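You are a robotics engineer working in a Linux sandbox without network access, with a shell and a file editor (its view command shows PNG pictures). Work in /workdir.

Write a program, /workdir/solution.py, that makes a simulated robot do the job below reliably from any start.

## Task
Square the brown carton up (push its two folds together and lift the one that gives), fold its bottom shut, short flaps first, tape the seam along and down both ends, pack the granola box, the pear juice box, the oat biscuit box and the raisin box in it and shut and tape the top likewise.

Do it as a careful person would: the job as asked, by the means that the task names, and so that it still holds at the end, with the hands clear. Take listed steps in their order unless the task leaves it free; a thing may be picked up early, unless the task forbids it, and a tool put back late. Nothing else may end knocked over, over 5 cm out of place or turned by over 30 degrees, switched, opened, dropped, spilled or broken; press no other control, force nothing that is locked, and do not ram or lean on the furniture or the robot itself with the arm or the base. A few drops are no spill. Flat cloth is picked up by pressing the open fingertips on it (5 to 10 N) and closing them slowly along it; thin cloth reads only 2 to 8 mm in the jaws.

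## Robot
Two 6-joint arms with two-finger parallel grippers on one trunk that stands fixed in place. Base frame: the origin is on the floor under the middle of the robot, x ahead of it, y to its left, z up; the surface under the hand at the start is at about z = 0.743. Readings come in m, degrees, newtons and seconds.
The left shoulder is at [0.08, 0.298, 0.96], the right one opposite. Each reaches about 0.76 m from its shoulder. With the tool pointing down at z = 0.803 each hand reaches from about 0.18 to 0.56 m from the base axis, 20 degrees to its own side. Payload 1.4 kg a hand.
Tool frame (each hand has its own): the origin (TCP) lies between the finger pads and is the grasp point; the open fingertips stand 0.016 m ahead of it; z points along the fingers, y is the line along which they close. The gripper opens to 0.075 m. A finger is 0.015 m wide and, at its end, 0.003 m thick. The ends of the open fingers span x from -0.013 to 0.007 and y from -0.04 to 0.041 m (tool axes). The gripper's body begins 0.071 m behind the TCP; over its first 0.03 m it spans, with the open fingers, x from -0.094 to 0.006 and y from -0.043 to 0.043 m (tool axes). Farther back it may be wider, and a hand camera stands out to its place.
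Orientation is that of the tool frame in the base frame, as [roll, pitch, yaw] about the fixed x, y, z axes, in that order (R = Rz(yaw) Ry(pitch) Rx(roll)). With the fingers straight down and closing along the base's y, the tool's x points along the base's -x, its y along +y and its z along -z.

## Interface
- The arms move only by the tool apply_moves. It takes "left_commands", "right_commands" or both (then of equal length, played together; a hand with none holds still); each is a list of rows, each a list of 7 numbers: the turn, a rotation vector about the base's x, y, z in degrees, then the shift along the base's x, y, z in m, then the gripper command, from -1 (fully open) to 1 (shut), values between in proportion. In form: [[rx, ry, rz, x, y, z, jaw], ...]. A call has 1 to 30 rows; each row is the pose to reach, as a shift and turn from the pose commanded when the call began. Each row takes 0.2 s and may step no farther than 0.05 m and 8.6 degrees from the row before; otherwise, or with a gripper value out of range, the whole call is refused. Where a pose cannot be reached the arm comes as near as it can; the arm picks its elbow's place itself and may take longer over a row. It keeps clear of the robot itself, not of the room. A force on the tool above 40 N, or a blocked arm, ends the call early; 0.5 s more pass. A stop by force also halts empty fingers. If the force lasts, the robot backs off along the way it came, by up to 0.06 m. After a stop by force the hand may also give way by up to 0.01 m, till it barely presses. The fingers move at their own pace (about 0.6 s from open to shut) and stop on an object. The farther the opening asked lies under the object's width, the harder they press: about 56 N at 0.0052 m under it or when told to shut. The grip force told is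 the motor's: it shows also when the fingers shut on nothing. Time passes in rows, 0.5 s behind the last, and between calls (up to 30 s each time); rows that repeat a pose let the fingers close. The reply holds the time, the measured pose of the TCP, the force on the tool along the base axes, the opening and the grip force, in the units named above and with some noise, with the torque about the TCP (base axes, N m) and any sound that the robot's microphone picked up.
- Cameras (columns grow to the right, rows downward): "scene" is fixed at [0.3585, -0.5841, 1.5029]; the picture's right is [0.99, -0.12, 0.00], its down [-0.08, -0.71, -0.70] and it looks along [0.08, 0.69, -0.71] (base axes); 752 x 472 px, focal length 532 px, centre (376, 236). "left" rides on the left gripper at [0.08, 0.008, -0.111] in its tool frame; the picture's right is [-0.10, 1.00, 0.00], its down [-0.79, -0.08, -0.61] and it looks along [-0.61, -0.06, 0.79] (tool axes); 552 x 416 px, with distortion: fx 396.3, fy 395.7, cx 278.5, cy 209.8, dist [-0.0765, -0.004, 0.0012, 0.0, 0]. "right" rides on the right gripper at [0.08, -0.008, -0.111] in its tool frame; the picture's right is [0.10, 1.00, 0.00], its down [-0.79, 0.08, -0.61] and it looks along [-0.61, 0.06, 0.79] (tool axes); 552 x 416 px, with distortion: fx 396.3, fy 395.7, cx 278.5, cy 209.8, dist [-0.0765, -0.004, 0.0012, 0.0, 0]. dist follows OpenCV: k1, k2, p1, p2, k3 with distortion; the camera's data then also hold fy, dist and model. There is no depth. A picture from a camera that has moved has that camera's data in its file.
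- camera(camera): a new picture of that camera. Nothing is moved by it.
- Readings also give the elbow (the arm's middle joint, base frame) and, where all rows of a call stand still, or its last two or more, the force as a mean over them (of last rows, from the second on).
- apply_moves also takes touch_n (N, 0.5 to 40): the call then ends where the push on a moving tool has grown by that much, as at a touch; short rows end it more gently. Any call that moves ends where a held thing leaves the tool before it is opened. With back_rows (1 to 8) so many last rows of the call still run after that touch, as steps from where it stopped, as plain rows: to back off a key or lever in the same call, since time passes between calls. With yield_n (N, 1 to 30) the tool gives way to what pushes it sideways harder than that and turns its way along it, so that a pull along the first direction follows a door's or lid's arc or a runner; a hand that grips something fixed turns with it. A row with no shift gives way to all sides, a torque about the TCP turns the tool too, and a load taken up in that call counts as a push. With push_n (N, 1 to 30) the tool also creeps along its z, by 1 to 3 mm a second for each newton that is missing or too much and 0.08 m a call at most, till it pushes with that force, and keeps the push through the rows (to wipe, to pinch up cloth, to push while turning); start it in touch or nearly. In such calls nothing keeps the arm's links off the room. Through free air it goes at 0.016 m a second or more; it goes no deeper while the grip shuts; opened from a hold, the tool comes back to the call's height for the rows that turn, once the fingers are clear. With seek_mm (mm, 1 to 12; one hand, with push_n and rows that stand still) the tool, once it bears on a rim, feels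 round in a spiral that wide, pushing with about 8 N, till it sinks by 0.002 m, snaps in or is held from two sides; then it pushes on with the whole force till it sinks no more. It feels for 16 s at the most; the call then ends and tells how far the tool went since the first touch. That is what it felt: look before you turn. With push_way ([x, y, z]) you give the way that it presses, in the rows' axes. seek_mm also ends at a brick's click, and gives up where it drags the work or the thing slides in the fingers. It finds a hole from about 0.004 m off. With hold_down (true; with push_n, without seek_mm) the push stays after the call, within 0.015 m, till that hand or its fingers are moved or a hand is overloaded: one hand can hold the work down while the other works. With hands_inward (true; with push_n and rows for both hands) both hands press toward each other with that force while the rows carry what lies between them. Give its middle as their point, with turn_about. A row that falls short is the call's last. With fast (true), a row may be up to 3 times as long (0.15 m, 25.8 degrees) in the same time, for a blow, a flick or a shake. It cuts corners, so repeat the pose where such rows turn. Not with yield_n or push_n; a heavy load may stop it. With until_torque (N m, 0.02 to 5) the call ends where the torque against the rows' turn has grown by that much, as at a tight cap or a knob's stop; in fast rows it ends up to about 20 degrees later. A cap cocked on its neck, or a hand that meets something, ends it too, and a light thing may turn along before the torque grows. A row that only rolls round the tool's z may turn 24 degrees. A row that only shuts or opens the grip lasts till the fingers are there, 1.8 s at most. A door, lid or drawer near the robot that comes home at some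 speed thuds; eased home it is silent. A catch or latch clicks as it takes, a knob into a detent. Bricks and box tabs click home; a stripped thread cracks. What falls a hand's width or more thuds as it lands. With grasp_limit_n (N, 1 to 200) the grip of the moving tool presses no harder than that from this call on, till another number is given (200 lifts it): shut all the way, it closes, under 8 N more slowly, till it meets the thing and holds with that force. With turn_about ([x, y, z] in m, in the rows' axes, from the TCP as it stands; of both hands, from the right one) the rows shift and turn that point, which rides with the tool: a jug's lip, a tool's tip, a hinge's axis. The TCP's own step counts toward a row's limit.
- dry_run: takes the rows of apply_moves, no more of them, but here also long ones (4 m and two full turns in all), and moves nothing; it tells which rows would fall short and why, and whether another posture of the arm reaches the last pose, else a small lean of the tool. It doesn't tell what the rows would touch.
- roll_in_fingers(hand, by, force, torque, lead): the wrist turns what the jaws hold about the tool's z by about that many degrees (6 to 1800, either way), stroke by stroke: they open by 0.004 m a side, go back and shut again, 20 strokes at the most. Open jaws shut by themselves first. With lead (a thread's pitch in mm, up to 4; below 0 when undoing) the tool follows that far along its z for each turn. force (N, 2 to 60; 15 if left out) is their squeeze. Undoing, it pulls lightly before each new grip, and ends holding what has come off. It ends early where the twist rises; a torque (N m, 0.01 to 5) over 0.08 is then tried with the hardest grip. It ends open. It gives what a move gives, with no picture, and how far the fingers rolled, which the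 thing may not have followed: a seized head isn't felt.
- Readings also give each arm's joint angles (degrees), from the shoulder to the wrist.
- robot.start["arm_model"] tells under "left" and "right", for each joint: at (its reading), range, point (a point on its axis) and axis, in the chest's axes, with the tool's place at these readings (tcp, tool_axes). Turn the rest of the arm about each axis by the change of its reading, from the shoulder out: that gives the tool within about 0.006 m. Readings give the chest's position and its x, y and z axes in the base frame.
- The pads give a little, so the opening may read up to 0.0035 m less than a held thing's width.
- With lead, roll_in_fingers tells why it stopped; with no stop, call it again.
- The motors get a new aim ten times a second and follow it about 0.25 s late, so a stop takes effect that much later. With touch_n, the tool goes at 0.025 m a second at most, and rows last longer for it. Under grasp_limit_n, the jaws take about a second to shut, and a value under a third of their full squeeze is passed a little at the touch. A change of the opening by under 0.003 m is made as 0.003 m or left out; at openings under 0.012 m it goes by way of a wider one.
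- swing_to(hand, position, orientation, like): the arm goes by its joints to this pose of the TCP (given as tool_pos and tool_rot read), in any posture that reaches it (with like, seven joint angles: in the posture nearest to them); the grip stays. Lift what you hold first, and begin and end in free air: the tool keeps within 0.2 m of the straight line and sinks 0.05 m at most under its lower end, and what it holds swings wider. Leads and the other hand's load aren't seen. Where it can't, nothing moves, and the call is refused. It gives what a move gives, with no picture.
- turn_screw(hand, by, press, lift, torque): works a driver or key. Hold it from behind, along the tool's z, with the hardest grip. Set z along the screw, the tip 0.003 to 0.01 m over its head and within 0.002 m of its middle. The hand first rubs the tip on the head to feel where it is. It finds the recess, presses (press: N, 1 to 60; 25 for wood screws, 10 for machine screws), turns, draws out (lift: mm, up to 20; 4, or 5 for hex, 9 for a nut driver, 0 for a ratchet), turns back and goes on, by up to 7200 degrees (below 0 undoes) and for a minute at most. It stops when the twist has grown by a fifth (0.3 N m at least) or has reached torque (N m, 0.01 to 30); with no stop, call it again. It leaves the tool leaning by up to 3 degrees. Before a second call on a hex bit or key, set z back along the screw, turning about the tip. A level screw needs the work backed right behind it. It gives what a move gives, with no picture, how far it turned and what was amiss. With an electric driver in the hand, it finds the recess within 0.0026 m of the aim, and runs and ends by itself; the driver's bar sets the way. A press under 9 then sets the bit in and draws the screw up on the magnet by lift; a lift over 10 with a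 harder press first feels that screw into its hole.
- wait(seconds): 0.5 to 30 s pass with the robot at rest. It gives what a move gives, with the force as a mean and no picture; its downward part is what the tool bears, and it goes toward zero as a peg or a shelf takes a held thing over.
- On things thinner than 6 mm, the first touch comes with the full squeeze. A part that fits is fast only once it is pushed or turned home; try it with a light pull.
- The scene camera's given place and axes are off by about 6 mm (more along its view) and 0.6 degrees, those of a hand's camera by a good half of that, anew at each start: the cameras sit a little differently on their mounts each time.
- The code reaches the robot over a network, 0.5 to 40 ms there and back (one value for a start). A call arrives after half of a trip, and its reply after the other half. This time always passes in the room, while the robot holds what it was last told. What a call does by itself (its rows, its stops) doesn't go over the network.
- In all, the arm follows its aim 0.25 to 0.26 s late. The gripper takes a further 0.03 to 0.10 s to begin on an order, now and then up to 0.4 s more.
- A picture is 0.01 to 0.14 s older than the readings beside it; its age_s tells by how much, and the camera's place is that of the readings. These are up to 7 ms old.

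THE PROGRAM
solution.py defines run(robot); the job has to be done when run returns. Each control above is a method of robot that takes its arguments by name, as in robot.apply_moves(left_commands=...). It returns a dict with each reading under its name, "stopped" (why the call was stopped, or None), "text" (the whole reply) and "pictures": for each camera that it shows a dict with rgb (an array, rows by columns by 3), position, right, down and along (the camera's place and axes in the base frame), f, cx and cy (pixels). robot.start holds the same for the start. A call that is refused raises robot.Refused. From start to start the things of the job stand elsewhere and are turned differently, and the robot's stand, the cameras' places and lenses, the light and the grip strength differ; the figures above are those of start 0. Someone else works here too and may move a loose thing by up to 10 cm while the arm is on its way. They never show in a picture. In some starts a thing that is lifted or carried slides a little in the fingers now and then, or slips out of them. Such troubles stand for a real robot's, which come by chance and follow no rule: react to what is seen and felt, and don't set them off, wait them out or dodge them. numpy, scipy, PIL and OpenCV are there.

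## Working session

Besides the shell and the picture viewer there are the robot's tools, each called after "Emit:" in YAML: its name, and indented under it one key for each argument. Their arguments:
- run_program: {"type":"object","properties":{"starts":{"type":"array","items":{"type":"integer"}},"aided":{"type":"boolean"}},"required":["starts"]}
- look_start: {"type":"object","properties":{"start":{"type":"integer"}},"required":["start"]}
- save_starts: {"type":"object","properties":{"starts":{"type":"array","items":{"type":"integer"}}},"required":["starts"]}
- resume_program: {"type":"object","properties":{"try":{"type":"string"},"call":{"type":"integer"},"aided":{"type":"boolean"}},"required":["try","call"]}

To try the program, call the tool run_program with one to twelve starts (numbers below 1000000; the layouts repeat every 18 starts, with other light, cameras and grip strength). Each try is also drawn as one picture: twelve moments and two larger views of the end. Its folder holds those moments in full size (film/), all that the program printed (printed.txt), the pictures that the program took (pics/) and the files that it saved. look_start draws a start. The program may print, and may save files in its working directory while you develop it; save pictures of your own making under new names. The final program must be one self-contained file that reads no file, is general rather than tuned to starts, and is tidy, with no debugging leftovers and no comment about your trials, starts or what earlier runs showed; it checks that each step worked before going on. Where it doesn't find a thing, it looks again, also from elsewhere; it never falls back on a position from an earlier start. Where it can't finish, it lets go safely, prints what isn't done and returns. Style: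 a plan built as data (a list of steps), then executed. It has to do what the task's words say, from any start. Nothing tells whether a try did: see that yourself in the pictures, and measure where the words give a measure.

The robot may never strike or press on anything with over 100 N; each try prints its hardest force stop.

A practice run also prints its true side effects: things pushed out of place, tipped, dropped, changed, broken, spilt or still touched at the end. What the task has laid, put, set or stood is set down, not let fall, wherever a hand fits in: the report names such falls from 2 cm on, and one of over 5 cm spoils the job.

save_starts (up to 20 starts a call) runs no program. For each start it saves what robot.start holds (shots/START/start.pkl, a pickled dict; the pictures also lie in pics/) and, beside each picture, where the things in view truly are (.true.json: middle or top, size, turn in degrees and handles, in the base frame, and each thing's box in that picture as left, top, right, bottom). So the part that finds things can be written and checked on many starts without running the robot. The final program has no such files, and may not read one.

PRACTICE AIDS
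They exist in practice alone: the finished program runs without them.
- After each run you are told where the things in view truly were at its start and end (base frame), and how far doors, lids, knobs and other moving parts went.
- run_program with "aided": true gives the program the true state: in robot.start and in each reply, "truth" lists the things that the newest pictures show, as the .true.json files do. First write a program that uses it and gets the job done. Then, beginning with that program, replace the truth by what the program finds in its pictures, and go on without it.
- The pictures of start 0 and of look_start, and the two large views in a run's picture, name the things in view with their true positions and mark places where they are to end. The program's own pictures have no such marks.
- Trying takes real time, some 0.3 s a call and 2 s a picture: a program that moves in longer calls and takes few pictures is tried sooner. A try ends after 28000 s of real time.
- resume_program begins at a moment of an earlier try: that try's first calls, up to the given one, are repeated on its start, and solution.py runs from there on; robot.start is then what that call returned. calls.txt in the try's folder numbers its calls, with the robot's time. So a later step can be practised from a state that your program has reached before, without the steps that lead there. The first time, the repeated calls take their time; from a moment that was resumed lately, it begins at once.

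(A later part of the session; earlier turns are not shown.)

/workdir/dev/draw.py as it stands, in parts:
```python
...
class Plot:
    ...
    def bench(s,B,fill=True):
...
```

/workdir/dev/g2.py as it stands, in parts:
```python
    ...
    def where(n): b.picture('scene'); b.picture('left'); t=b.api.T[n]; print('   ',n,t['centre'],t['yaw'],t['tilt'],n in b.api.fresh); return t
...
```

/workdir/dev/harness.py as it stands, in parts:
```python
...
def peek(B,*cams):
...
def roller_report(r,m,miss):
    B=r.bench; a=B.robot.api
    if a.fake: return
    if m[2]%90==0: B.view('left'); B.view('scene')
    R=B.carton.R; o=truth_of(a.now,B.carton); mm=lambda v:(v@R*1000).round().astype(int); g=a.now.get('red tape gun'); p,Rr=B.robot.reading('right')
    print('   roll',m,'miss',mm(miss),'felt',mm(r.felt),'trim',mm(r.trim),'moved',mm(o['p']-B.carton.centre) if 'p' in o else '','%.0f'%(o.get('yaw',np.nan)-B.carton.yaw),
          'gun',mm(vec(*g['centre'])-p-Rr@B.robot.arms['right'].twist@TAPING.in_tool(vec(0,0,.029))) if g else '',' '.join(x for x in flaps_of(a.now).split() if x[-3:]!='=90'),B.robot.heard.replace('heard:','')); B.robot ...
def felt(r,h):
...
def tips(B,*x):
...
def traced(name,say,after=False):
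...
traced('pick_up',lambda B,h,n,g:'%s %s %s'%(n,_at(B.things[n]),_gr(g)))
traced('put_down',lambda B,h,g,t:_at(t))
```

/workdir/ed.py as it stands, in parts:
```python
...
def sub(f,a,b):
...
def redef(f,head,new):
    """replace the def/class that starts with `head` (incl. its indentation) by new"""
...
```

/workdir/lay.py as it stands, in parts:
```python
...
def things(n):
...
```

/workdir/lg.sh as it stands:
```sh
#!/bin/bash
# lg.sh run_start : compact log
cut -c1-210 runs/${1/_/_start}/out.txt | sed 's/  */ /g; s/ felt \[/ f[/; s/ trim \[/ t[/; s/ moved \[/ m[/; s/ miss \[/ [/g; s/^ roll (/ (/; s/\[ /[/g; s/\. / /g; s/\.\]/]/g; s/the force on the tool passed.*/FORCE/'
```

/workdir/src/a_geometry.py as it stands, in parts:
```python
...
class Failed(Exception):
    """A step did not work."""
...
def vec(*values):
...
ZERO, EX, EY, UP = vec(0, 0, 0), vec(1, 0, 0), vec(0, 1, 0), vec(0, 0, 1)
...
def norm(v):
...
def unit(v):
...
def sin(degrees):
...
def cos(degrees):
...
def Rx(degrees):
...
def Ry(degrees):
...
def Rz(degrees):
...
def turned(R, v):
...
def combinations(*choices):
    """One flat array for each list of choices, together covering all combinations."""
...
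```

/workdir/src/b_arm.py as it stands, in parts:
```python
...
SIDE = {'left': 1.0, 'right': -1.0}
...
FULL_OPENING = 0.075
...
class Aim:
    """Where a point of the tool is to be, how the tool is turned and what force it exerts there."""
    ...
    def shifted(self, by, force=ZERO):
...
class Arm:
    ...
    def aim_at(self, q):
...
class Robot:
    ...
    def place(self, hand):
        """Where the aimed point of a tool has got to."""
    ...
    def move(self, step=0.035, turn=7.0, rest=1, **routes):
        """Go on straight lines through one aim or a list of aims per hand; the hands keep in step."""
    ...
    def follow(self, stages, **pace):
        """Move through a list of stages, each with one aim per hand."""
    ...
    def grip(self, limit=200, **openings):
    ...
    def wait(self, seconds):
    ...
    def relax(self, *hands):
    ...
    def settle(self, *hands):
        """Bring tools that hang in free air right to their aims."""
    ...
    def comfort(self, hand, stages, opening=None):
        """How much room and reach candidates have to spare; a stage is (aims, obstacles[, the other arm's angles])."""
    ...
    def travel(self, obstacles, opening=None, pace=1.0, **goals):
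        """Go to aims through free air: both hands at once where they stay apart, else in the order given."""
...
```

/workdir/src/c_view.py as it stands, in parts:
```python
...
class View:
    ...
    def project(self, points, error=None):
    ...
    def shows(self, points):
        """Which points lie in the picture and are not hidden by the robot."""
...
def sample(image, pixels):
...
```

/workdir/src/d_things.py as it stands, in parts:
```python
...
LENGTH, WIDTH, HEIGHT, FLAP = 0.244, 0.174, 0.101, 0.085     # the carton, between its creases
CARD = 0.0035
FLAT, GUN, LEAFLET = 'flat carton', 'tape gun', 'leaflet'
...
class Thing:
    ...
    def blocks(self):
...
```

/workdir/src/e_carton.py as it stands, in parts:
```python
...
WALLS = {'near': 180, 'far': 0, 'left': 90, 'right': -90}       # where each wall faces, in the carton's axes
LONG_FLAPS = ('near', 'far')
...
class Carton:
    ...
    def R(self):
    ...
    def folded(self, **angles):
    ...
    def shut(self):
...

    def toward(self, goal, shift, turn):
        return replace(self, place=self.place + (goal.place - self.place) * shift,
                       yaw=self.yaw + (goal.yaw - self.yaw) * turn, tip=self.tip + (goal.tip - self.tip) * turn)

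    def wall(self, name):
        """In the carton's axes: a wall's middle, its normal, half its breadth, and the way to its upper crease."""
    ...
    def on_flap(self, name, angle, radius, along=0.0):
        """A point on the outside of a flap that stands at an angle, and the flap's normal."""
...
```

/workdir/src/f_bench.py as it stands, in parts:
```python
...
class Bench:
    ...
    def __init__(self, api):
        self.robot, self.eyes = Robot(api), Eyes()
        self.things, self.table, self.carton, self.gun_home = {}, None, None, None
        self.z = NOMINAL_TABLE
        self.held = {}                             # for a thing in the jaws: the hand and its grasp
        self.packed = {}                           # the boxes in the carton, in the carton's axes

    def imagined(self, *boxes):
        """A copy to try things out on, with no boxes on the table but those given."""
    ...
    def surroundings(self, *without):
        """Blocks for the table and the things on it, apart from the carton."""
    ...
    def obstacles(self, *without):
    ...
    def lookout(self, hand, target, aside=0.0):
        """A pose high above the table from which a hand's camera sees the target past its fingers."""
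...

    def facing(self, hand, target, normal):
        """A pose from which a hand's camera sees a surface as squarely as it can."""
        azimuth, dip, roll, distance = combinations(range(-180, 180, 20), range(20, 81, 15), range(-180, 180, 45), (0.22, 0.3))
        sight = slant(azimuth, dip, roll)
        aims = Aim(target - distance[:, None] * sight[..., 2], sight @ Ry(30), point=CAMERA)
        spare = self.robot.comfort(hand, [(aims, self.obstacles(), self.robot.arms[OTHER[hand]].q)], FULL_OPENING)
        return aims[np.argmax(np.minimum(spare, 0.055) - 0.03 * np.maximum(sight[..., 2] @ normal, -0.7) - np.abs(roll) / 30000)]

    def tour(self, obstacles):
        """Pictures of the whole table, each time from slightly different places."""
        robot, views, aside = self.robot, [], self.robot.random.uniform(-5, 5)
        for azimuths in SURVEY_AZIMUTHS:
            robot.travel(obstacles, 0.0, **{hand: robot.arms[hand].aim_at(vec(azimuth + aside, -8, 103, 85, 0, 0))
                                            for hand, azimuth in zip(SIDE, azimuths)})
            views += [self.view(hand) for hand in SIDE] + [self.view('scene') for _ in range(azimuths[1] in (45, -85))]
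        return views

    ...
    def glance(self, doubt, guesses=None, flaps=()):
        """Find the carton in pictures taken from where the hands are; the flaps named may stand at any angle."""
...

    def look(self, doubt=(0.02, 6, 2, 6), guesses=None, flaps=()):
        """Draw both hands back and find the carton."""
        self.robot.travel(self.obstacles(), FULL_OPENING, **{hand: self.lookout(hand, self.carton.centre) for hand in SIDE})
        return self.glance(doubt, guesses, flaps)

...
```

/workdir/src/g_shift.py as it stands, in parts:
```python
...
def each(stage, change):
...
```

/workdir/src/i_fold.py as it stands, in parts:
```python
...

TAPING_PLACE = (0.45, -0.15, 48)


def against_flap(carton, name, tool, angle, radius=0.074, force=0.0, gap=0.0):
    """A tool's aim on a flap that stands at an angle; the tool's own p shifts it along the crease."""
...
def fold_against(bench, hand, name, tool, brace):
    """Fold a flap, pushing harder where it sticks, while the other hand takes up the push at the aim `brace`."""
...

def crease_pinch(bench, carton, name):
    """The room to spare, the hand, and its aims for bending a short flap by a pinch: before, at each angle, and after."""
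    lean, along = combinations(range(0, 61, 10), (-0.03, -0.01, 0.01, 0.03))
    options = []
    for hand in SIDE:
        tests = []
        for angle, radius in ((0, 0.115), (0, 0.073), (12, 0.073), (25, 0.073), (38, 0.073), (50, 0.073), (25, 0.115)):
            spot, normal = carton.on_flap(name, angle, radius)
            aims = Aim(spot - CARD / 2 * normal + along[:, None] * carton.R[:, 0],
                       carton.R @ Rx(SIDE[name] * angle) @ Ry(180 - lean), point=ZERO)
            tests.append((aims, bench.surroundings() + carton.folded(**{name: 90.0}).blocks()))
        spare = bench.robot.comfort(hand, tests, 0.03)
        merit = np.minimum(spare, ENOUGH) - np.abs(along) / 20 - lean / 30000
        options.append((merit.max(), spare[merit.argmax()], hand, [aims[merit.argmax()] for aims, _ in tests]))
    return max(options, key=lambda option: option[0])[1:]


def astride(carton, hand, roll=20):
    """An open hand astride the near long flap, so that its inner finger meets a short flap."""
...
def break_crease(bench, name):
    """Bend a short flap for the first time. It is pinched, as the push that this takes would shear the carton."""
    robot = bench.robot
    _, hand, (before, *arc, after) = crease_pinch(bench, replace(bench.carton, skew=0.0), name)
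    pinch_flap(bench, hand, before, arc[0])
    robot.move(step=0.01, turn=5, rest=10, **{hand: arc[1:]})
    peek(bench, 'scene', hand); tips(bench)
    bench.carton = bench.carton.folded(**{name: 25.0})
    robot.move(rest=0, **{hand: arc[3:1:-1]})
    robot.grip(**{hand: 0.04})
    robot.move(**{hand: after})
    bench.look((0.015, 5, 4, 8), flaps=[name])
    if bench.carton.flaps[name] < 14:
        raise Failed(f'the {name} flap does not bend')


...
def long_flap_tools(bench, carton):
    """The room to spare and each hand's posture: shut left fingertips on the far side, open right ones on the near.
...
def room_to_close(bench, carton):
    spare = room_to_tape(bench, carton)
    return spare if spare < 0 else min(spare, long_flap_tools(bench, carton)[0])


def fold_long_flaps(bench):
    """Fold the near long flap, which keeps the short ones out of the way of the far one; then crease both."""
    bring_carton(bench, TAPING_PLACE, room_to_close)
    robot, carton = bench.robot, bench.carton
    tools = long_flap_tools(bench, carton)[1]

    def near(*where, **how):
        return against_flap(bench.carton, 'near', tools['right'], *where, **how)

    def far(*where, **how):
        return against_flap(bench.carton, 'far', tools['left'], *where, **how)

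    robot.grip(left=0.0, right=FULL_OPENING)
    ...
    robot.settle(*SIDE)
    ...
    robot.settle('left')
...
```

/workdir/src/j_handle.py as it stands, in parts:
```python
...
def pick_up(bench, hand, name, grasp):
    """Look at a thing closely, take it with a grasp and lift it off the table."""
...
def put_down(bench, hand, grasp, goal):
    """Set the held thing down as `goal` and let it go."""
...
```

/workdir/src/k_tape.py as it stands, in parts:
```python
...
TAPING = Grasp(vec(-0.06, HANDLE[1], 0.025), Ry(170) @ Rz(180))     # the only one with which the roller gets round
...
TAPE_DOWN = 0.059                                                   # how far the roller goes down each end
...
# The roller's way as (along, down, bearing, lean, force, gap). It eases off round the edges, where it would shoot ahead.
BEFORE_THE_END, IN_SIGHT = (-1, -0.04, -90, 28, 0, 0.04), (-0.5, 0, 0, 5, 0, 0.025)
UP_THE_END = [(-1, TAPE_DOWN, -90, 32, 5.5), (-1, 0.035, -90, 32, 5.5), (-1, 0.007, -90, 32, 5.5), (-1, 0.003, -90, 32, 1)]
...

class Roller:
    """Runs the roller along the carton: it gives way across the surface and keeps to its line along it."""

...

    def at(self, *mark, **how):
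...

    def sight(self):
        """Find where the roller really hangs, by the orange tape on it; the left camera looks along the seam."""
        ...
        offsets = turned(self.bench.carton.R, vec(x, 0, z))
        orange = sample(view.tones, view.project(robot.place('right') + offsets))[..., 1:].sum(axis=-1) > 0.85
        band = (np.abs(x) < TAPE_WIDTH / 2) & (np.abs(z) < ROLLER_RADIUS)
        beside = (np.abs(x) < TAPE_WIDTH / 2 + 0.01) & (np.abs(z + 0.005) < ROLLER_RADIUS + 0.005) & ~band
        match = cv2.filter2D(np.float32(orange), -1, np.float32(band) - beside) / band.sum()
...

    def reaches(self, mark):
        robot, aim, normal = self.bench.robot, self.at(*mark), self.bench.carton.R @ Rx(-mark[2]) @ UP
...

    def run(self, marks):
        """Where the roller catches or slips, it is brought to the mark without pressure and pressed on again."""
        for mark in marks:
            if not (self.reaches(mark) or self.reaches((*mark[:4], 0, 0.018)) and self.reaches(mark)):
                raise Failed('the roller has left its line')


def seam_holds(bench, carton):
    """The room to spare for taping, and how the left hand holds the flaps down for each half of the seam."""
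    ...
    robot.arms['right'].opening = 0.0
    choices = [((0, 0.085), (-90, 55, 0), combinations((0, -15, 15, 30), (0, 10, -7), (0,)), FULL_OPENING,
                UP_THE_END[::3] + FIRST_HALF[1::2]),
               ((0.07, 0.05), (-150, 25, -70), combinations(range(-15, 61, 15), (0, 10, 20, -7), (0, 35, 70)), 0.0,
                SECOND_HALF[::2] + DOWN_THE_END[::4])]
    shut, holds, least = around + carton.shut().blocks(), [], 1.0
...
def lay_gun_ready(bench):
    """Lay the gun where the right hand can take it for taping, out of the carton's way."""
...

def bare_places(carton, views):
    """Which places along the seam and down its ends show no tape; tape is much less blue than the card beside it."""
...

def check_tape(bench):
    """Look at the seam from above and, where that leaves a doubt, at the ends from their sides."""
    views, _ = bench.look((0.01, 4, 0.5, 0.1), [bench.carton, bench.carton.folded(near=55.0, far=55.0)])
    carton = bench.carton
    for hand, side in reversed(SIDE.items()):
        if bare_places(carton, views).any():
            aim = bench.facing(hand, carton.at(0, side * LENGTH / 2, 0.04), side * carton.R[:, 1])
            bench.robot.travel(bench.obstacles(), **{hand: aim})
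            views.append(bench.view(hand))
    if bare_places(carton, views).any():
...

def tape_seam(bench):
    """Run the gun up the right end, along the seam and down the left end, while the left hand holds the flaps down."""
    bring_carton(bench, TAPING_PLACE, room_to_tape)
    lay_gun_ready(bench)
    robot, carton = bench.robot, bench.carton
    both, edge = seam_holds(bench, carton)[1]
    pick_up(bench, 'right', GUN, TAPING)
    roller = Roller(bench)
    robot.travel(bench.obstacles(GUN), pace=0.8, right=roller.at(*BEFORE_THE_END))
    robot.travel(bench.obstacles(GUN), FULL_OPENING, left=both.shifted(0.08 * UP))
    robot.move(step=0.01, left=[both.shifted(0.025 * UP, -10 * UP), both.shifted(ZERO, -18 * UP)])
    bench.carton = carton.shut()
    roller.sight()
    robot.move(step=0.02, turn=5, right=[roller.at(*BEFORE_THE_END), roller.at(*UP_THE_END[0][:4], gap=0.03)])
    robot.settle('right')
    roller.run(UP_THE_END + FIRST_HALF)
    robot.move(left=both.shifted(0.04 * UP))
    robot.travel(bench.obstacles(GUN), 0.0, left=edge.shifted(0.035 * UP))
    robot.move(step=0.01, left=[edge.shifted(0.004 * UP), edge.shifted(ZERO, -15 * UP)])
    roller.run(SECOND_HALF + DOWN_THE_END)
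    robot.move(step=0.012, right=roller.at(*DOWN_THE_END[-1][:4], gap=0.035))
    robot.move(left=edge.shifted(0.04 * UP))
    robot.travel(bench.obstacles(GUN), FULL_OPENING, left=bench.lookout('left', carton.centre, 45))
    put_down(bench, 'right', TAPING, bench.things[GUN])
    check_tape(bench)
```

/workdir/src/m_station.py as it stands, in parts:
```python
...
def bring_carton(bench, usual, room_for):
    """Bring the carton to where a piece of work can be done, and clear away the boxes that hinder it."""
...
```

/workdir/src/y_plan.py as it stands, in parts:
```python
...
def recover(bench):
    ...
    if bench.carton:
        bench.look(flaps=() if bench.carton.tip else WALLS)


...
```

```bash
cd /workdir && cat > /tmp/e1.py <<'EOF'
exec(open('/workdir/ed.py').read())
s=open('/workdir/src/k_tape.py').read()
a=s.index("BEFORE_THE_END, IN_SIGHT ="); b=s.index("class Roller:")
s=s[:a]+'''BEFORE_THE_END, IN_SIGHT = (-1, -0.04, -90, 28, 0, 0.04), (-0.5, 0, 0, 5, 0, 0.035)
UP_THE_END = [(-1, TAPE_DOWN, -90, 32, 5), (-1, 0.035, -90, 32, 5), (-1, 0.007, -90, 32, 5)]
ONTO_THE_TOP = [(-1, 0.003, -90, 32, 1), (-1, -0.008, -90, 32, 0)]
FIRST_HALF = [(-0.9, 0, 0, 30, 0, 0.008), (-0.9, 0, 0, 30, 3), (-0.88, 0, 0, 28, 7),
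              (-0.7, 0, 0, 16, 7), (-0.45, 0, 0, 3, 7), (-0.2, 0, 0, 0, 7)]
SECOND_HALF = [(0.15, 0, 0, 0, 7), (0.5, 0, 0, -10, 7), (0.8, 0, 0, -34, 7)]
OFF_THE_TOP = [(0.92, 0, 0, -42, 5), (0.96, 0, 0, -47, 0), (1, -0.004, 90, -52, 0, 0.012), (1, 0.02, 90, -52, 0, 0.014)]
DOWN_THE_END = [(1, down, 90, -52, 5.5) for down in (0.02, 0.04, TAPE_DOWN, 0.035, 0.008)]


'''+s[b:]
open('/workdir/src/k_tape.py','w').write(s)
sub('k',"[..., 1:].sum(axis=-1) > 0.85\n","[..., 1:].sum(axis=-1) > 0.85\n        orange &= z > -IN_SIGHT[-1]\n")
redef('k','    def reaches','''
    def go(self, *marks):
        aims = [self.at(*mark) for mark in marks]
        self.bench.robot.move(step=0.007, turn=5, right=[aim.shifted(self.felt + self.trim, aim.force) for aim in aims])

    def reaches(self, mark):
        """Go to a mark, and learn from where the roller gets to."""
        aim, normal = self.at(*mark), self.bench.carton.R @ Rx(-mark[2]) @ UP
        self.go(mark)
        miss = self.bench.robot.place('right') - aim.p - self.felt
        across = (miss @ normal) * normal
        roller_report(self, mark, miss)
        if norm(miss - across) > 0.016 or norm(across) > 0.03:
            self.trim = ZERO
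            return False
        if norm(aim.force) > 4:
            self.felt = np.clip(self.felt + 0.6 * across, -0.02, 0.02)
        self.trim = self.trim - 0.6 * miss
        self.trim = self.trim - (self.trim @ normal) * normal
        return norm(across) < 0.016
''')
redef('k','    def run','''
    def run(self, marks):
        """Where the roller catches or slips, it is brought to the mark without pressure and pressed on again."""
        for mark in marks:
            if not any(self.reaches(aim) and aim is mark for aim in (mark, mark, (*mark[:4], 0, 0.018), mark, mark)):
                raise Failed('the roller has left its line')
''')
sub('k',"((0, 0.085), (-90, 55, 0)","((0, 0.075), (-90, 55, 0)")
sub('k',"UP_THE_END[::3] + FIRST_HALF[1::2]","UP_THE_END[::2] + FIRST_HALF[1::2]")
sub('k',"SECOND_HALF[::2] + DOWN_THE_END[::4]","SECOND_HALF[::2] + OFF_THE_TOP[1:3] + DOWN_THE_END[2:3]")
redef('k','def bare_places','''
def tape_contrast(carton, views, marks):
    """How much less blue than the card beside them places on the seam look; -1 where no view shows them."""
    along, down, bearing = np.transpose(marks)
    normals = turned(carton.R, vec(0, sin(bearing), cos(bearing)))
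    points = carton.at(vec(-0.04, -0.008, 0.008, 0.04)[:, None], along * (LENGTH + CARD) / 2, (HEIGHT + CARD) / 2 - down)
    contrast = np.full(len(marks), -1.0)
    for view in views:
        tones = sample(view.tones, view.project(points))[..., 1:].sum(axis=-1)
        seen = view.shows(points).all(axis=0) & (np.sum(unit(view.place - points[1]) * normals, axis=-1) > 0.3)
        contrast = np.maximum(contrast, np.where(seen, vec(-0.5, 0.5, 0.5, -0.5) @ tones, -1))
    print('      contrast', *(contrast * 100).round().astype(int))
    return contrast
''')
redef('k','def check_tape','''
def check_tape(bench):
    """Look for bare places along the seam and down its left end."""
    views, _ = bench.look((0.01, 4, 0.5, 0.1), [bench.carton, bench.carton.sprung()], opening=0.0)
    marks = [(along, 0, 0) for along in np.linspace(-0.9, 0.9, 19)] + [(1, down, 90) for down in (0.015, 0.027, 0.04)]
    contrast = tape_contrast(bench.carton, views, marks)
    if np.any(contrast[contrast > -1] < 0.07):
        raise Failed('the seam is not taped all the way')
''')
redef('k','def tape_seam','''
def tape_seam(bench):
    """Run the gun up the right end, along the seam and down the left end, while the left hand holds the flaps down.

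    No camera sees the right end, so there the tape has to be heard coming off the roll.
    """
    bring_carton(bench, TAPING_PLACE, room_to_tape)
    lay_gun_ready(bench)
    robot, carton = bench.robot, bench.carton
    both, edge = seam_holds(bench, carton)[1]
    pick_up(bench, 'right', GUN, TAPING)
    roller = Roller(bench)
    robot.travel(bench.obstacles(GUN), pace=0.8, right=roller.at(*BEFORE_THE_END))
    robot.travel(bench.obstacles(GUN), FULL_OPENING, left=both.shifted(0.08 * UP))
    robot.move(step=0.01, left=[both.shifted(0.025 * UP, -10 * UP), both.shifted(ZERO, -21 * UP)])
    bench.carton = carton.shut()
    roller.sight()
    robot.move(step=0.02, turn=5, right=[roller.at(*BEFORE_THE_END), roller.at(*UP_THE_END[0][:4], gap=0.03)])
    robot.settle('right')
    robot.heard = ''
    roller.run(UP_THE_END)
    bench.tape_begun |= robot.heard.count('rip') > 1
    if not bench.tape_begun:
        raise Failed('the tape does not take')
    roller.go(*ONTO_THE_TOP)
    roller.run(FIRST_HALF)
    robot.move(left=both.shifted(0.04 * UP))
    robot.travel(bench.obstacles(GUN), 0.0, left=edge.shifted(0.035 * UP))
    robot.move(step=0.01, left=[edge.shifted(0.004 * UP), edge.shifted(ZERO, -15 * UP)])
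    roller.felt = roller.felt * UP
    roller.run(SECOND_HALF)
    roller.go(*OFF_THE_TOP)
    roller.run(DOWN_THE_END)
    robot.move(step=0.012, right=roller.at(*DOWN_THE_END[-1][:4], gap=0.035))
    robot.move(left=edge.shifted(0.04 * UP))
    robot.travel(bench.obstacles(GUN), FULL_OPENING, left=bench.lookout('left', carton.centre, 45))
    put_down(bench, 'right', TAPING, bench.things[GUN])
    check_tape(bench)
    bench.tape_begun = False
''')
sub('e',"    def toward(self, goal, shift, turn):",'''    def sprung(self):
        """With the long flaps as they stand when nothing holds them down."""
        return self.folded(**{name: min(self.flaps[name], 55.0) for name in LONG_FLAPS})

    def toward(self, goal, shift, turn):''')
sub('f',"        self.packed = {}                           # the boxes in the carton, in the carton's axes\n","        self.packed = {}                           # the boxes in the carton, in the carton's axes\n        self.tape_begun = False                    # whether the strip being laid already sticks to the right end\n")
s=open('/workdir/src/f_bench.py').read()
a=s.index("    def facing"); b=s.index("    def tour")
open('/workdir/src/f_bench.py','w').write(s[:a]+s[b:])
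redef('f','    def look(','''
    def look(self, doubt=(0.02, 6, 2, 6), guesses=None, flaps=(), opening=FULL_OPENING):
        """Draw both hands back and find the carton."""
        self.robot.travel(self.obstacles(), opening, **{hand: self.lookout(hand, self.carton.centre) for hand in SIDE})
        return self.glance(doubt, guesses, flaps)
''')
sub('y',"        bench.look(flaps=() if bench.carton.tip else WALLS)\n","""        unsure = [name for name, angle in bench.carton.flaps.items() if angle < 75 and not bench.carton.tip]
        bench.look(guesses=[bench.carton, bench.carton.sprung()], flaps=unsure)
""")
# folding
sub('i',"TAPING_PLACE = (0.45, -0.15, 48)\n","TAPING_PLACE = (0.45, -0.15, 48)\nBENT, CREASED = 14, 40            # least angles at which a flap rests once it has been bent, and folded right down\n")
redef('i','def crease_pinch','''
def crease_pinch(bench, carton, name):
    """The room to spare, the hand, and its aims for bending a flap by a pinch: before, at each angle, and after."""
    lean, along, roll = combinations(range(-70, 71, 10), (-0.6, -0.36, -0.12, 0.12, 0.36, 0.6), (0, 180))
    carton = replace(carton.shut() if name in LONG_FLAPS else carton, skew=0.0)
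    options = []
    for hand in SIDE:
        tests = []
        for angle, radius in ((0, 0.115), (0, 0.073), (12, 0.073), (25, 0.073), (38, 0.073), (50, 0.073), (25, 0.115)):
            spot, normal = carton.on_flap(name, angle, radius)
            aims = Aim(spot - CARD / 2 * normal + along[:, None] * (carton.R @ carton.wall(name)[2]),
                       carton.R @ Rz(WALLS[name] - 90) @ Rx(angle) @ Ry(180 - lean) @ Rz(roll), point=ZERO)
            tests.append((aims, bench.surroundings() + carton.folded(**{name: angle}).blocks()))
        spare = bench.robot.comfort(hand, tests, 0.03)
        merit = np.minimum(spare, 0.015) - np.abs(along) / 200 - np.abs(lean) / 30000
        options.append((merit.max(), spare[merit.argmax()], hand, [aims[merit.argmax()] for aims, _ in tests]))
    return max(options, key=lambda option: option[0])[1:]
''')
sub('i','"""Bend a short flap for the first time. It is pinched, as the push that this takes would shear the carton."""','"""Bend a flap for the first time. It is pinched, as the push that this takes would slip off or shear the carton."""')
sub('i',"crease_pinch(bench, replace(bench.carton, skew=0.0), name)","crease_pinch(bench, bench.carton, name)")
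sub('i',"    if bench.carton.flaps[name] < 14:\n        raise","    if bench.carton.flaps[name] < BENT:\n        raise")
sub('i',"        if bench.carton.flaps[name] < 14:\n","        if bench.carton.flaps[name] < BENT:\n")
sub('i',"min(spare, long_flap_tools(bench, carton)[0])","min(spare, long_flap_tools(bench, carton)[0], crease_pinch(bench, carton, 'far')[0])")
redef('i','def fold_long_flaps','''
def press_long_flaps(bench, names):
    """Fold the near long flap right down and, if it is named too, the far one while the near one is held."""
    robot, flaps = bench.robot, bench.carton.flaps
    tools = long_flap_tools(bench, bench.carton)[1]

    def near(*where, **how):
        return against_flap(bench.carton, 'near', tools['right'], *where, **how)

    def far(*where, **how):
        return against_flap(bench.carton, 'far', tools['left'], *where, **how)

    robot.grip(left=0.0, right=FULL_OPENING)
    robot.travel(bench.obstacles(), left=far(0, 0, gap=0.03), right=near(flaps['near'], gap=0.03))
    robot.move(step=0.012, left=far(0, 0, gap=0.01), right=near(flaps['near'], gap=0.012))
    robot.settle(*SIDE)
    fold_against(bench, 'right', 'near', tools['right'], far(0, 0))
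    robot.move(step=0.008, rest=0, right=near(90, 0.056, 10), left=far(0, 0, gap=0.006))
    robot.move(step=0.015, rest=0, right=near(90, 0.064, 10), left=far(0, 0.02, gap=0.015))
    pressing = {'right': functools.partial(near, radius=0.058)}
    if 'far' in names:
        robot.move(step=0.015, left=far(flaps['far'], gap=0.012))
        robot.settle('left')
        peek(bench, 'scene', 'left'); tips(bench)
        fold_against(bench, 'left', 'far', tools['left'], robot.aim('right'))
        robot.move(step=0.008, left=far(90, 0.066, 9), right=near(90, 0.06, 9))
        pressing['left'] = functools.partial(far, radius=0.068)
    robot.wait(2.5)
    peek(bench, 'scene', 'left', 'right'); tips(bench)
    robot.relax(*SIDE)
    robot.follow([each(pressing, lambda aim_at: aim_at(angle)) for angle in range(90, 10, -15)])
    bench.carton = bench.carton.folded(left=88.0, right=88.0)
    bench.look((0.015, 5, 2, 8), flaps=names)
    if min(bench.carton.flaps[name] for name in names) < CREASED:
        raise Failed('a long flap springs back')


def fold_long_flaps(bench):
    """The near long flap goes first, as it keeps the short ones out of the way of the far one."""
    bring_carton(bench, TAPING_PLACE, room_to_close)
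    if bench.carton.flaps['far'] < BENT:
        press_long_flaps(bench, ['near'])
        break_crease(bench, 'far')
    press_long_flaps(bench, LONG_FLAPS)
''')
sub('/workdir/dev/harness.py',"B.robot.heard.replace('heard:','')); B.robot.heard=''","B.robot.heard[getattr(r,'n',0):].replace('heard:','')); r.n=len(B.robot.heard)")
sub('/workdir/dev/harness.py',"traced('put_down'","traced('pinch_flap',lambda B,h,b,p:'%s at %s z %s x %s'%(h,((p.p-B.carton.centre)@B.carton.R*1000).round(),(p.R[:,2]@B.carton.R).round(2),(p.R[:,0]@B.carton.R).round(2)))\ntraced('put_down'")
EOF
python3 /tmp/e1.py && cat dev/fake.py | head -80; UNTIL=tape V=3000 python3 mk.py p 082_start1 shorts
```

```text
class Fake:
    Refused=KeyError
    def __init__(s,n,L=None):
        s.n=n; s.L=L; s.d=pickle.load(open(f'shots/{n if n<108 else n%18}/start.pkl','rb')); s.d['text']='time_s'
        if L: s.d=dict(pickle.loads(L[2])[0]['robot']['reply'],pictures=s.d['pictures'],text='time_s')
        s.start=dict(s.d)
    def prepare(s,B):
        s.B=B
        def survey():
            th,tab,_=pickle.load(open('dev/maps.pkl','rb'))[s.n]; B.table=S.Block(**tab); B.things={k:S.Thing(k,*v) for k,v in th.items()}
            f=B.things.pop(S.FLAT); B.z=f.place[2]; B.carton=S.Carton(f.place,S.wrap(f.yaw+90)); B.gun_home=B.things.get(S.GUN); B.look()
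        B.survey=survey; S.check_tape=lambda b: b.look(); S.Roller.sight=lambda r: r.bench.robot.move(right=r.at(*S.IN_SIGHT))
        B.find=lambda name,*a,**k: B.things[name]
    def apply_moves(s,**k):
        for h in S.SIDE:
            if h+'_commands' in k:
                a=s.B.robot.arms[h]; p,R=S.forward(h,a.q); s.d[h+'_tool_pos']=p; s.d[h+'_tool_rot']=S.Rotation.from_matrix(R).as_euler('xyz',degrees=True)
                w=[0.0217 if n==S.GUN else S.SIZE[n][1]-0.003 for n,t in s.B.things.items() if t.blocks()[0].distance(p)<0.005]
                s.d[h+'_opening']=a.opening or (s.d[h+'_opening'] if a.weight else w[0] if w else 0.0027); n=len(k[h+'_commands'])
        s.d['time_s']=round(s.d['time_s']+0.2*n+0.5,1)
        return dict(s.d)
    def camera(s,**k): return dict(s.d)
    wait=swing_to=camera
runs/082_start1 ['119']
  > choose_station (0.37 -0.03 5) -> (0.42 -0.15 48) spare 0.018
  > plan_shift (0.37 -0.03 5) -> (0.42 -0.15 33)
      lag [-0. -0. -0.] [-0.  0. -0.]
  > plan_shift (0.42 -0.15 33) -> (0.42 -0.15 38)
      lag [ 0. -0.  0.] [0. 0. 0.]
  > pinch_flap left at [ 87.  15. 123.] z [ 0.   -0.77 -0.64] x [ 0.    0.64 -0.77]
== mark longs 307.4 cpu 4
  > choose_station (0.42 -0.15 38) -> (0.42 -0.15 38) spare 0.009
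  > pick_up tape gun (0.42 -0.52 3) off -0.080 dip 80
  > put_down (0.40 -0.52 20)
  > pick_up tape gun (0.40 -0.52 20) off -0.060 dip 80
tape the bottom: the tape does not take
  > put_down (0.40 -0.52 20)
  > choose_station (0.42 -0.15 38) -> (0.42 -0.15 38) spare 0.009
  > pick_up tape gun (0.40 -0.52 20) off -0.060 dip 80
tape the bottom: the tape does not take
  > put_down (0.40 -0.52 20)
  > choose_station (0.42 -0.15 38) -> (0.42 -0.15 38) spare 0.009
  > pick_up tape gun (0.40 -0.52 20) off -0.060 dip 80
tape the bottom: the tape does not take
  > put_down (0.40 -0.52 20)
  > choose_station (0.42 -0.15 38) -> (0.42 -0.15 38) spare 0.009
  > pick_up tape gun (0.40 -0.52 20) off -0.060 dip 80
tape the bottom: the tape does not take
  > put_down (0.40 -0.52 20)
  > choose_station (0.42 -0.15 38) -> (0.42 -0.15 38) spare 0.009
  > pick_up tape gun (0.40 -0.52 20) off -0.060 dip 80
tape the bottom: the tape does not take
  > put_down (0.40 -0.52 20)
GAVE UP (Failed) at tape
== mark end 669.2 cpu 7
```

```bash
cd /workdir && sed -i "s/'time_s'$/'time_s\\\\nheard: rip'/; s/text='time_s')/text='time_s\\\\nheard: rip')/" dev/fake.py && grep -n "heard" dev/fake.py | cut -c1-60; UNTIL=tape python3 mk.py p 082_start1 shorts; sed -n 1,60p mk.py
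```

```text
4:        s.n=n; s.L=L; s.d=pickle.load(open(f'shots/{n if n
5:        if L: s.d=dict(pickle.loads(L[2])[0]['robot']['rep
runs/082_start1 ['119']
kinematics ok, cpu 6
import sys,pickle,glob,json,zlib,os,numpy as np
# [UNTIL=mark] mk.py exp START | mk.py exp runNo[_startN] markName  -> solution.py (experiment) + offline reach check; prints the call to resume from
s=''.join(open(f).read() for f in sorted(glob.glob('src/[a-y]_*.py')))+open('dev/harness.py').read()+''.join(open('dev/%s.py'%e).read() for e in sys.argv[1].split(','))
L=None
if len(sys.argv)>3:
    d=glob.glob('runs/%s*'%sys.argv[2])[0]; n=int(d.split('start')[1])
    L=[x for x in pickle.load(open(d+'/log.pkl','rb')) if x[0]==sys.argv[3]][-1]
    c=[l.split() for l in open(d+'/calls.txt') if l[0].isdigit()]
    print(d,[x[0] for x in c if abs(float(x[1])-L[1])<0.11 and x[3]!='camera'])
    s+='\nSTATE=%r\n'%((os.environ.get('AS',L[0]),zlib.compress(L[2])),)
else: n=int(sys.argv[2])
if os.environ.get('UNTIL'): s+='\nUNTIL=%r\n'%os.environ['UNTIL']
open('solution.py','w').write(s)
if os.environ.get('NOFAKE'): sys.exit()
import solution as S
exec(open('dev/fake.py').read())
S.run(Fake(n,L))
```

Emit:
resume_program:
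  try: "082_start1"
  call: 119
  aided: true

```text
start 1: the program ran to its end; ended at 478 s after 218 calls; force stops 0; side effects: none; picture: runs/083_start1/film.png
truly, at the start (base frame, m): brown carton middle [0.518, -0.112, 0.748], turned -124.0 degrees; granola box middle [0.382, 0.074, 0.764], turned 20.0 degrees; brown carton inside top [0.481, -0.087, 0.835], turned -124.0 degrees; pear juice box middle [0.448, 0.277, 0.764], turned 77.0 degrees; oat biscuit box middle [0.602, 0.085, 0.761], turned 1.0 degrees; raisin box middle [0.626, 0.318, 0.758], turned 176.0 degrees; brown carton back bottom flap middle [0.346, -0.201, 0.758], turned to 0.0 degrees (shut 90.0, open 0.0); brown carton right bottom flap middle [0.329, -0.232, 0.751], turned to -0.0 degrees (shut 90.0, open 0.0); brown carton front bottom flap middle [0.44, -0.06, 0.748], turned to 0.0 degrees (shut 90.0, open 0.0); brown carton back wall middle [0.424, -0.253, 0.758], turned to 178.0 degrees (shut 90.0, open 0.0); brown carton right wall middle [0.404, -0.283, 0.751], turned to 2.0 degrees (shut 90.0, open 0.0); brown carton left bottom flap middle [0.463, -0.033, 0.755], turned to 0.0 degrees (shut 90.0, open 0.0); brown carton left wall middle [0.538, -0.083, 0.755], turned to 2.0 degrees (shut 90.0, open 0.0); brown carton back top flap middle [0.502, -0.305, 0.758], turned to 0.0 degrees (shut 90.0, open 0.0); brown carton right top flap middle [0.479, -0.332, 0.751], turned to -0.0 degrees (shut 90.0, open 0.0); brown carton front top flap middle [0.596, -0.164, 0.748], turned to 0.0 degrees (shut 90.0, open 0.0)
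truly, at the end (base frame, m): brown carton middle [0.345, -0.214, 0.883], turned -46.0 degrees; granola box middle [0.452, 0.393, 0.764], turned -17.0 degrees; brown carton inside top [0.407, -0.154, 0.927], turned -46.0 degrees; pear juice box middle [0.448, 0.277, 0.764], turned 77.0 degrees; oat biscuit box middle [0.602, 0.085, 0.761], turned 1.0 degrees; raisin box middle [0.626, 0.318, 0.758], turned 176.0 degrees; brown carton front bottom flap middle [0.376, -0.184, 0.933], turned to 90.2 degrees (shut 90.0, open 0.0); brown carton left bottom flap middle [0.352, -0.097, 0.929], turned to 90.0 degrees (shut 90.0, open 0.0); brown carton back bottom flap middle [0.438, -0.122, 0.933], turned to 90.3 degrees (shut 90.0, open 0.0); brown carton right bottom flap middle [0.462, -0.21, 0.929], turned to 90.0 degrees (shut 90.0, open 0.0); brown carton left wall middle [0.322, -0.066, 0.883], turned to 90.3 degrees (shut 90.0, open 0.0); brown carton front top flap middle [0.346, -0.214, 0.789], turned to 1.5 degrees (shut 90.0, open 0.0); brown carton right wall middle [0.492, -0.24, 0.883], turned to 90.3 degrees (shut 90.0, open 0.0); brown carton back wall middle [0.468, -0.092, 0.883], turned to 89.7 degrees (shut 90.0, open 0.0); brown carton left top flap middle [0.322, -0.066, 0.793], turned to 0.0 degrees (shut 90.0, open 0.0); brown carton right top flap middle [0.492, -0.24, 0.793], turned to -0.0 degrees (shut 90.0, open 0.0)
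truly, parts that move: brown carton back bottom flap turns from 90 (shut) to 0 (open) degrees: 0 at the start, -7.8 to 90.3 on the way, 90.3 at the end; brown carton right bottom flap turns from 90 (shut) to 0 (open) degrees: -0 at the start, -0 to 110.2 on the way, 90 at the end; brown carton front bottom flap turns from 90 (shut) to 0 (open) degrees: 0 at the start, 0 to 90.3 on the way, 90.2 at the end; brown carton back wall turns from 90 (shut) to 0 (open) degrees: 178 at the start, 45 to 178 on the way, 89.7 at the end; brown carton right wall turns from 90 (shut) to 0 (open) degrees: 2 at the start, 2 to 135 on the way, 90.3 at the end; brown carton left bottom flap turns from 90 (shut) to 0 (open) degrees: 0 at the start, -2.7 to 97.3 on the way, 90 at the end; brown carton left wall turns from 90 (shut) to 0 (open) degrees: 2 at the start, 2 to 135 on the way, 90.3 at the end; brown carton back top flap turns from 90 (shut) to 0 (open) degrees: 0 at the start, -0.8 to 4 on the way, 0.6 at the end
```

```bash
cd /workdir && ./lg.sh 083_1
```

```text
 > choose_station (0.37 -0.03 5) -> (0.42 -0.15 48) spare 0.018
 > plan_shift (0.37 -0.03 5) -> (0.42 -0.15 33)
 lag [1 -2 0] [-2 -2 0]
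 see#3 t=227 [0.418 -0.147] yaw 29 skew 1 n26 f0 l80 r87 sup 0.63/140 | err [-5 1 -1] 1 wall 91.1 fb=24 lb=81 rb=86
 > plan_shift (0.42 -0.15 29) -> (0.42 -0.15 41)
 lag [-1 -2 0] [-1 -1 0]
 see#6 t=243 [0.423 -0.145] yaw 39 skew 1 n25 f-0 l79 r87 sup 0.65/145 | err [-4 -1 -1] 0 wall 91.0 fb=24 lb=81 rb=86
 > plan_shift (0.42 -0.14 39) -> (0.42 -0.15 48)
 lag [0 -1 0] [0 3 0]
 see#9 t=260 [0.418 -0.15 ] yaw 47 skew 1 n23 f0 l79 r87 sup 0.61/159 | err [-2 -1 -1] 0 wall 91.0 fb=23 lb=81 rb=86
 peek#11 t=271 | err [-5 -4 -1] 1 wall 91.1 bt=2 fb=26 lb=82 rb=87
 [31.3 4.4 66.5] l at [82 4 -3] [-2 1 -2] F [-4 -1.3 -0.3] | r at [-59 -1 63] [-2 -1 5] F [9.9 -0.4 -9.9]
 peek#13 t=272 | err [-4 -2 -1] 1 wall 92.0 fb=41 lb=84 rb=89
 [43.6 4 63.4] l at [83 4 -3] [-3 2 -2] F [-3.2 -0.8 0.2] | r at [-44 -3 54] [6 -2 4] F [5.5 -0.2 -7.5]
 peek#15 t=273 | err [-4 -2 -1] 1 wall 92.2 fb=49 lb=85 rb=89
 [51 4.1 60.4] l at [83 5 -3] [-3 2 -3] F [-2.2 -0.7 0.2] | r at [-38 -2 47] [6 -3 10] F [6.6 -0.4 -10.2]
 peek#17 t=274 | err [-4 -2 -1] 1 wall 92.1 fb=57 lb=86 rb=89
 [58.1 4.4 57.5] l at [84 5 -3] [-2 2 -3] F [-1.9 -0.9 0.1] | r at [-32 -3 39] [9 -3 11] F [4.8 -0.4 -9.6]
 peek#20 t=280 | err [-1 1 0] 1 wall 92.1 bt=4 fb=90 ft=5 lb=90 rb=90
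 [] l at [107 4 18] [2 1 -3] F [0.4 1.6 0.9] | r at [-21 -1 3] [2 -1 -1] F [2.5 -0.4 -13.3]
 see#23 t=287 [0.407 -0.152] yaw 46 skew 1 n50 f0 l83 r90 sup 0.62/149 | err [-5 1 -1] -0 wall 91.7 fb=49 ft=2 lb=86 rb=89
 > pinch_flap left at [87 15 123] z [-0 -0.64 -0.77] x [-0 0.77 -0.64]
 peek#25 t=299 | err [-1 12 -10] 4 wall 90.1 bb=44 fb=48 lb=87 rb=87
 [] l at [30 17 52] [-9 -6 14] F [0.9 1.4 1.9] | r at [-269 -19 116] [-3 3 3] F [-0.1 0.1 -3.8]
 see#28 t=306 [0.41 -0.149] yaw 45 skew -1 n48 f23 l87 r89 sup 0.64/137 | err [-3 -1 -1] 0 wall 90.1 bb=22 fb=48 lb=87 rb=87
 peek#30 t=317 | err [-3 -1 -1] 1 wall 90.2 bb=22 fb=66 lb=88 rb=88
 [65.8 4 67 ] l at [81 3 -3] [-6 3 -3] F [-1.7 -1.2 -0.6] | r at [-31 3 30] [-0 0 -5] F [3.8 -0 -6.6]
 peek#32 t=322 | err [-3 -4 -1] 0 wall 90.0 bb=22 fb=90 lb=90 rb=90
 [] l at [70 -5 81] [2 -3 7] F [0.6 0.6 0.9] | r at [-28 4 3] [1 4 -0] F [2.7 -0.9 -13.3]
 peek#34 t=324 | err [-3 -5 0] 0 wall 90.0 bb=38 fb=90 lb=90 rb=90
 [32.1 4.2 68.2] l at [47 -0 62] [1 2 2] F [-5 -1.6 -3.5] | r at [-27 2 5] [2 3 0] F [6.3 -0.9 -13 ]
 peek#36 t=325 | err [-3 -5 0] 0 wall 90.0 bb=42 fb=90 lb=90 rb=90
 [35.2 5.4 67.9] l at [44 -0 59] [6 2 7] F [-5.6 -2.9 -5.1] | r at [-27 3 5] [2 3 0] F [5.6 -0.9 -13.2]
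 peek#38 t=326 | err [-3 -5 0] 0 wall 90.0 bb=46 fb=90 lb=90 rb=90
 [38.6 6.5 67.6] l at [40 0 56] [5 2 8] F [-6.2 -3.2 -5.2] | r at [-27 2 5] [2 2 0] F [6.2 -0.9 -13.1]
 peek#40 t=327 | err [-3 -5 0] 0 wall 90.0 bb=52 fb=90 lb=90 rb=90
 [42.7 7.5 67.7] l at [37 -0 52] [5 2 7] F [-6.3 -3.2 -5.5] | r at [-27 2 5] [2 2 0] F [6.7 -0.9 -13.1]
 peek#42 t=328 | err [-4 -5 0] 0 wall 90.0 bb=73 fb=90 lb=90 rb=90
 [58.9 5.5 60.9] l at [15 4 42] [-13 5 1] F [-2.2 -0.2 -5.5] | r at [-27 3 5] [2 3 1] F [6.6 -0.9 -12.9]
 peek#45 t=333 | err [-1 -2 -1] 0 wall 90.0 bb=90 fb=90 ft=2 lb=90 rb=90
 [] l at [14 -4 18] [-5 -2 14] F [-0.2 -1.3 -12.2] | r at [-29 2 3] [-0 2 0] F [-1.2 -0.6 -7.6]
 see#48 t=340 [0.402 -0.153] yaw 45 skew -1 n52 f52 l88 r89 sup 0.62/129 | err [-3 -1 -1] 0 wall 89.9 bb=51 fb=51 ft=2 lb=87 rb=87
== mark longs 339.8 cpu 7
 > choose_station (0.40 -0.15 45) -> (0.40 -0.15 45) spare 0.021
 > pick_up tape gun (0.42 -0.52 3) off -0.080 dip 80
 locate tape gun 2 0.83 50
 spot tape gun gran -2,7,1 | pear -5,-1,0 | oat -5,-3,-2 | rais -13,10,90 | tape -3,-5,1 | leaf -7,-1,0 | z 1
 > put_down (0.40 -0.52 20)
 > pick_up tape gun (0.40 -0.52 20) off -0.060 dip 80
 locate tape gun 2 0.81 37
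 spot tape gun gran -2,7,1 | pear -5,-1,0 | oat -5,-3,-2 | rais -13,10,90 | tape -2,0,2 | leaf -7,-1,0 | z 1
 see#55 t=397 [0.397 -0.156] yaw 44 skew -0 n90 f90 l90 r90 sup 0.62/59 | err [-8 -3 -1] -0 wall 90.0 bb=88 fb=90 ft=3 lb=90 rb=90
 sight 0.80 -0.02 -0.002
 (-1, 0.059, -90, 32, 5) [-1 1 -1] f[0 0 0] t[0 0 0] m[7 -3 1] 0 gun [-7 -6 2] bb=88 ft=3 rip
 (-1, 0.035, -90, 32, 5) [0 1 -3] f[0 1 0] t[1 0 0] m[7 -3 1] 0 gun [-7 -6 2] bb=88 ft=3 rip
 (-1, 0.007, -90, 32, 5) [-2 19 14] f[0 1 0] t[1 0 2] m[7 -3 1] 0 gun [-7 1 2] bb=89 ft=3 rip
 (-1, 0.007, -90, 32, 5) [-12 55 14] f[0 13 0] t[2 0 -6] m[7 -3 1] 0 gun [-7 -7 3] bb=89 ft=3 
 (-1, 0.007, -90, 32, 0, 0.018) [-4 7 4] f[0 13 0] t[0 0 0] m[7 -3 0] 0 gun [-4 -2 4] bb=89 ft=3 
 (-1, 0.007, -90, 32, 5) [2 1 9] f[0 13 0] t[2 0 -2] m[6 -3 0] 0 gun [-8 -2 2] ft=4 
 (-0.9, 0, 0, 30, 0, 0.008) [2 2 -7] f[0 13 0] t[1 0 -8] m[6 -3 0] 0 gun [-7 -4 1] ft=4 rip
 (-0.9, 0, 0, 30, 3) [0 -7 -6] f[0 13 0] t[0 -1 0] m[6 -3 0] 0 gun [-5 -1 2] ft=4 
 (-0.88, 0, 0, 28, 7) [2 -11 -9] f[0 13 0] t[0 3 0] m[6 -3 0] 0 gun [-8 -2 2] ft=4 rip
 (-0.7, 0, 0, 16, 7) [1 1 -2] f[0 13 -5] t[-1 10 0] m[5 -3 0] 0 gun [-7 0 1] ft=4 rip
 (-0.45, 0, 0, 3, 7) [2 7 4] f[0 13 -6] t[-1 9 0] m[5 -3 0] 0 gun [-8 1 -1] ft=4 rip
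 (-0.2, 0, 0, 0, 7) [1 1 3] f[0 13 -4] t[-3 5 0] m[5 -3 0] 0 gun [-8 0 -2] ft=4 rip
 (0.15, 0, 0, 0, 7) [0 -2 3] f[0 0 -2] t[-3 4 0] m[6 -3 1] 0 gun [-8 -1 -3] ft=3 rip
 (0.5, 0, 0, -10, 7) [2 5 4] f[0 0 -1] t[-3 5 0] m[6 -3 1] 0 gun [-8 -1 -6] ft=3 rip
 (0.8, 0, 0, -34, 7) [-2 8 1] f[0 0 2] t[-4 3 0] m[6 -3 1] 0 gun [-7 -1 -7] ft=3 rip
 (1, 0.02, 90, -52, 5.5) [-5 -1 -5] f[0 0 3] t[-3 -2 0] m[7 -4 1] 0 gun [-6 3 -8] ft=3 rip
 (1, 0.04, 90, -52, 5.5) [0 0 3] f[0 -1 3] t[0 0 3] m[7 -4 1] 0 gun [-6 1 -8] ft=3 
 (1, 0.059, 90, -52, 5.5) [0 1 5] f[0 -1 3] t[0 0 1] m[7 -4 1] 0 gun [-6 1 -7] ft=3 rip
 (1, 0.035, 90, -52, 5.5) [-3 -1 -9] f[0 0 3] t[0 0 -2] m[7 -4 1] 0 gun [-6 2 -9] ft=3 
 (1, 0.008, 90, -52, 5.5) [-2 -2 -6] f[0 0 3] t[2 0 3] m[7 -4 1] 0 gun [-6 3 -10] ft=3 rip
 > put_down (0.40 -0.52 22)
 !! 458.9 apply_moves ['heard: snap']
 see#98 t=478 [0.402 -0.154] yaw 44 skew 0 n90 f90 l90 r90 sup 0.58/107 | err [-5 -1 -1] -0 wall 90.3 bb=90 fb=90 lb=90 rb=90
 contrast 93 89 84 84 84 86 83 85 83 85 85 85 84 85 82 81 72 71 68 86 85 85
== mark tape 477.6 cpu 11
== mark end 477.6 cpu 11
```

```bash
cd /workdir && python3 - <<'EOF'
exec(open('ed.py').read())
sub('k',"(-1, 0.007, -90, 32, 5)]","(-1, 0.011, -90, 32, 4)]")
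sub('k',"if norm(aim.force) > 4:","if norm(aim.force) > 4.5:")
EOF
./lg.sh 082_0 | head -32; sed -n 1,60p runs/082_start0/calls.txt | grep -v camera | cut -c1-150 | tail -28; cat runs/082_start0/printed.txt | head -5 | cut -c1-400
```

```text
== mark survey 17.0 cpu 5
gran -3,-3,0 | pear -2,-2,0 | oat -3,-3,1 | rais -3,-2,-1 | z 2 {'left': array([-0.5, 0.3, -2.8]), 'right': array([-1.6, -0.9, -0.6])}
 peek#14 t=17 | err [-4 -4 -0] 0 wall 2.0 
 > choose_station (0.41 -0.03 20) -> (0.42 -0.20 0) spare 0.030
 > plan_shift (0.41 -0.03 20) -> (0.42 -0.20 0)
 lag [23 -30 -0] [-1 -31 0]
 lag [2 -2 -0] [8 -2 0]
 lag [-1 0 -0] [7 -2 0]
 see#17 t=44 [0.431 -0.2 ] yaw 1 skew -88 n0 f0 l0 r0 sup 0.79/113 | err [-5 -3 -0] -1 wall 2.0 
 !! 53.8 apply_moves ['stopped in row 12 (left hand): FORCE
square the carton up: the arms stopped short: stopped in row 12 (left hand): FORCE
 see#20 t=65 [0.43 -0.197] yaw 0 skew -88 n0 f0 l0 r0 sup 0.79/114 | err [-4 -3 0] -0 wall 2.0 
 > choose_station (0.43 -0.20 0) -> (0.43 -0.20 0) spare 0.029
 !! 74.5 apply_moves ['stopped in row 12 (left hand): FORCE
square the carton up: the arms stopped short: stopped in row 12 (left hand): FORCE
 see#23 t=86 [0.428 -0.193] yaw -0 skew -88 n0 f0 l0 r0 sup 0.80/114 | err [-5 -3 0] -0 wall 2.0 
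 > choose_station (0.43 -0.19 -0) -> (0.43 -0.19 -0) spare 0.028
 see#26 t=128 [0.422 -0.039] yaw -1 skew -20 n-2 f-1 l-1 r0 sup 0.65/164 | err [-4 -3 2] -0 wall 69.6 
square the carton up: the carton springs back
 see#29 t=136 [0.422 -0.038] yaw -1 skew -20 n-3 f-1 l-1 r-0 sup 0.64/160 | err [-4 -2 2] -0 wall 69.6 
 see#32 t=172 [0.421 0.049] yaw -2 skew 2 n-3 f-1 l-1 r-1 sup 0.61/157 | err [-3 -4 2] -1 wall 92.0 
== mark square 171.5 cpu 7
 > choose_station (0.42 0.05 -2) -> (0.45 -0.07 0) spare 0.023
 > plan_shift (0.42 0.05 -2) -> (0.45 -0.07 0)
 lag [1 3 -0] [-0 -0 0]
 see#35 t=188 [0.445 -0.061] yaw 2 skew -17 n-2 f-1 l-0 r1 sup 0.56/151 | err [-3 -3 3] -0 wall 72.5 
 see#38 t=211 [0.417 -0.069] yaw 8 skew -18 n4 f-1 l-0 r-0 sup 0.56/175 | err [-3 -5 2] -0 wall 72.2 
== mark stand 210.7 cpu 8
 > choose_station (0.42 -0.07 8) -> (0.42 -0.07 8) spare 0.005
 peek#40 t=224 | err [-16 -3 -4] -6 wall 84.4 fb=-3 lb=47
 [] l at [-137 460 124] [-5 2 3] F [0 -0.2 -4.3] | r at [-25 67 43] [2 1 3] F [-2 -2.6 3 ]
 see#43 t=232 [0.429 -0.067] yaw 14 skew -6 n0 f-1 l23 r1 sup 0.50/163 | err [-1 -3 2] -0 wall 84.3 lb=23
24 30.6 s apply_moves
25 34.5 s apply_moves
26 36.3 s apply_moves
27 37.4 s apply_moves
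28 38.3 s apply_moves
29 40.2 s apply_moves
30 40.9 s apply_moves
31 44.1 s apply_moves
35 47.9 s apply_moves
36 48.8 s apply_moves
37 50.9 s apply_moves
38 53.8 s apply_moves
39 54.5 s swing_to
40 55.2 s swing_to
41 57.3 s apply_moves
42 59.4 s apply_moves
43 64.8 s apply_moves
47 68.7 s apply_moves
48 69.6 s apply_moves
49 71.7 s apply_moves
50 74.5 s apply_moves
51 75.3 s swing_to
52 76.0 s swing_to
53 78.1 s apply_moves
54 80.2 s apply_moves
55 85.6 s apply_moves
59 90.7 s apply_moves
60 91.6 s apply_moves
```

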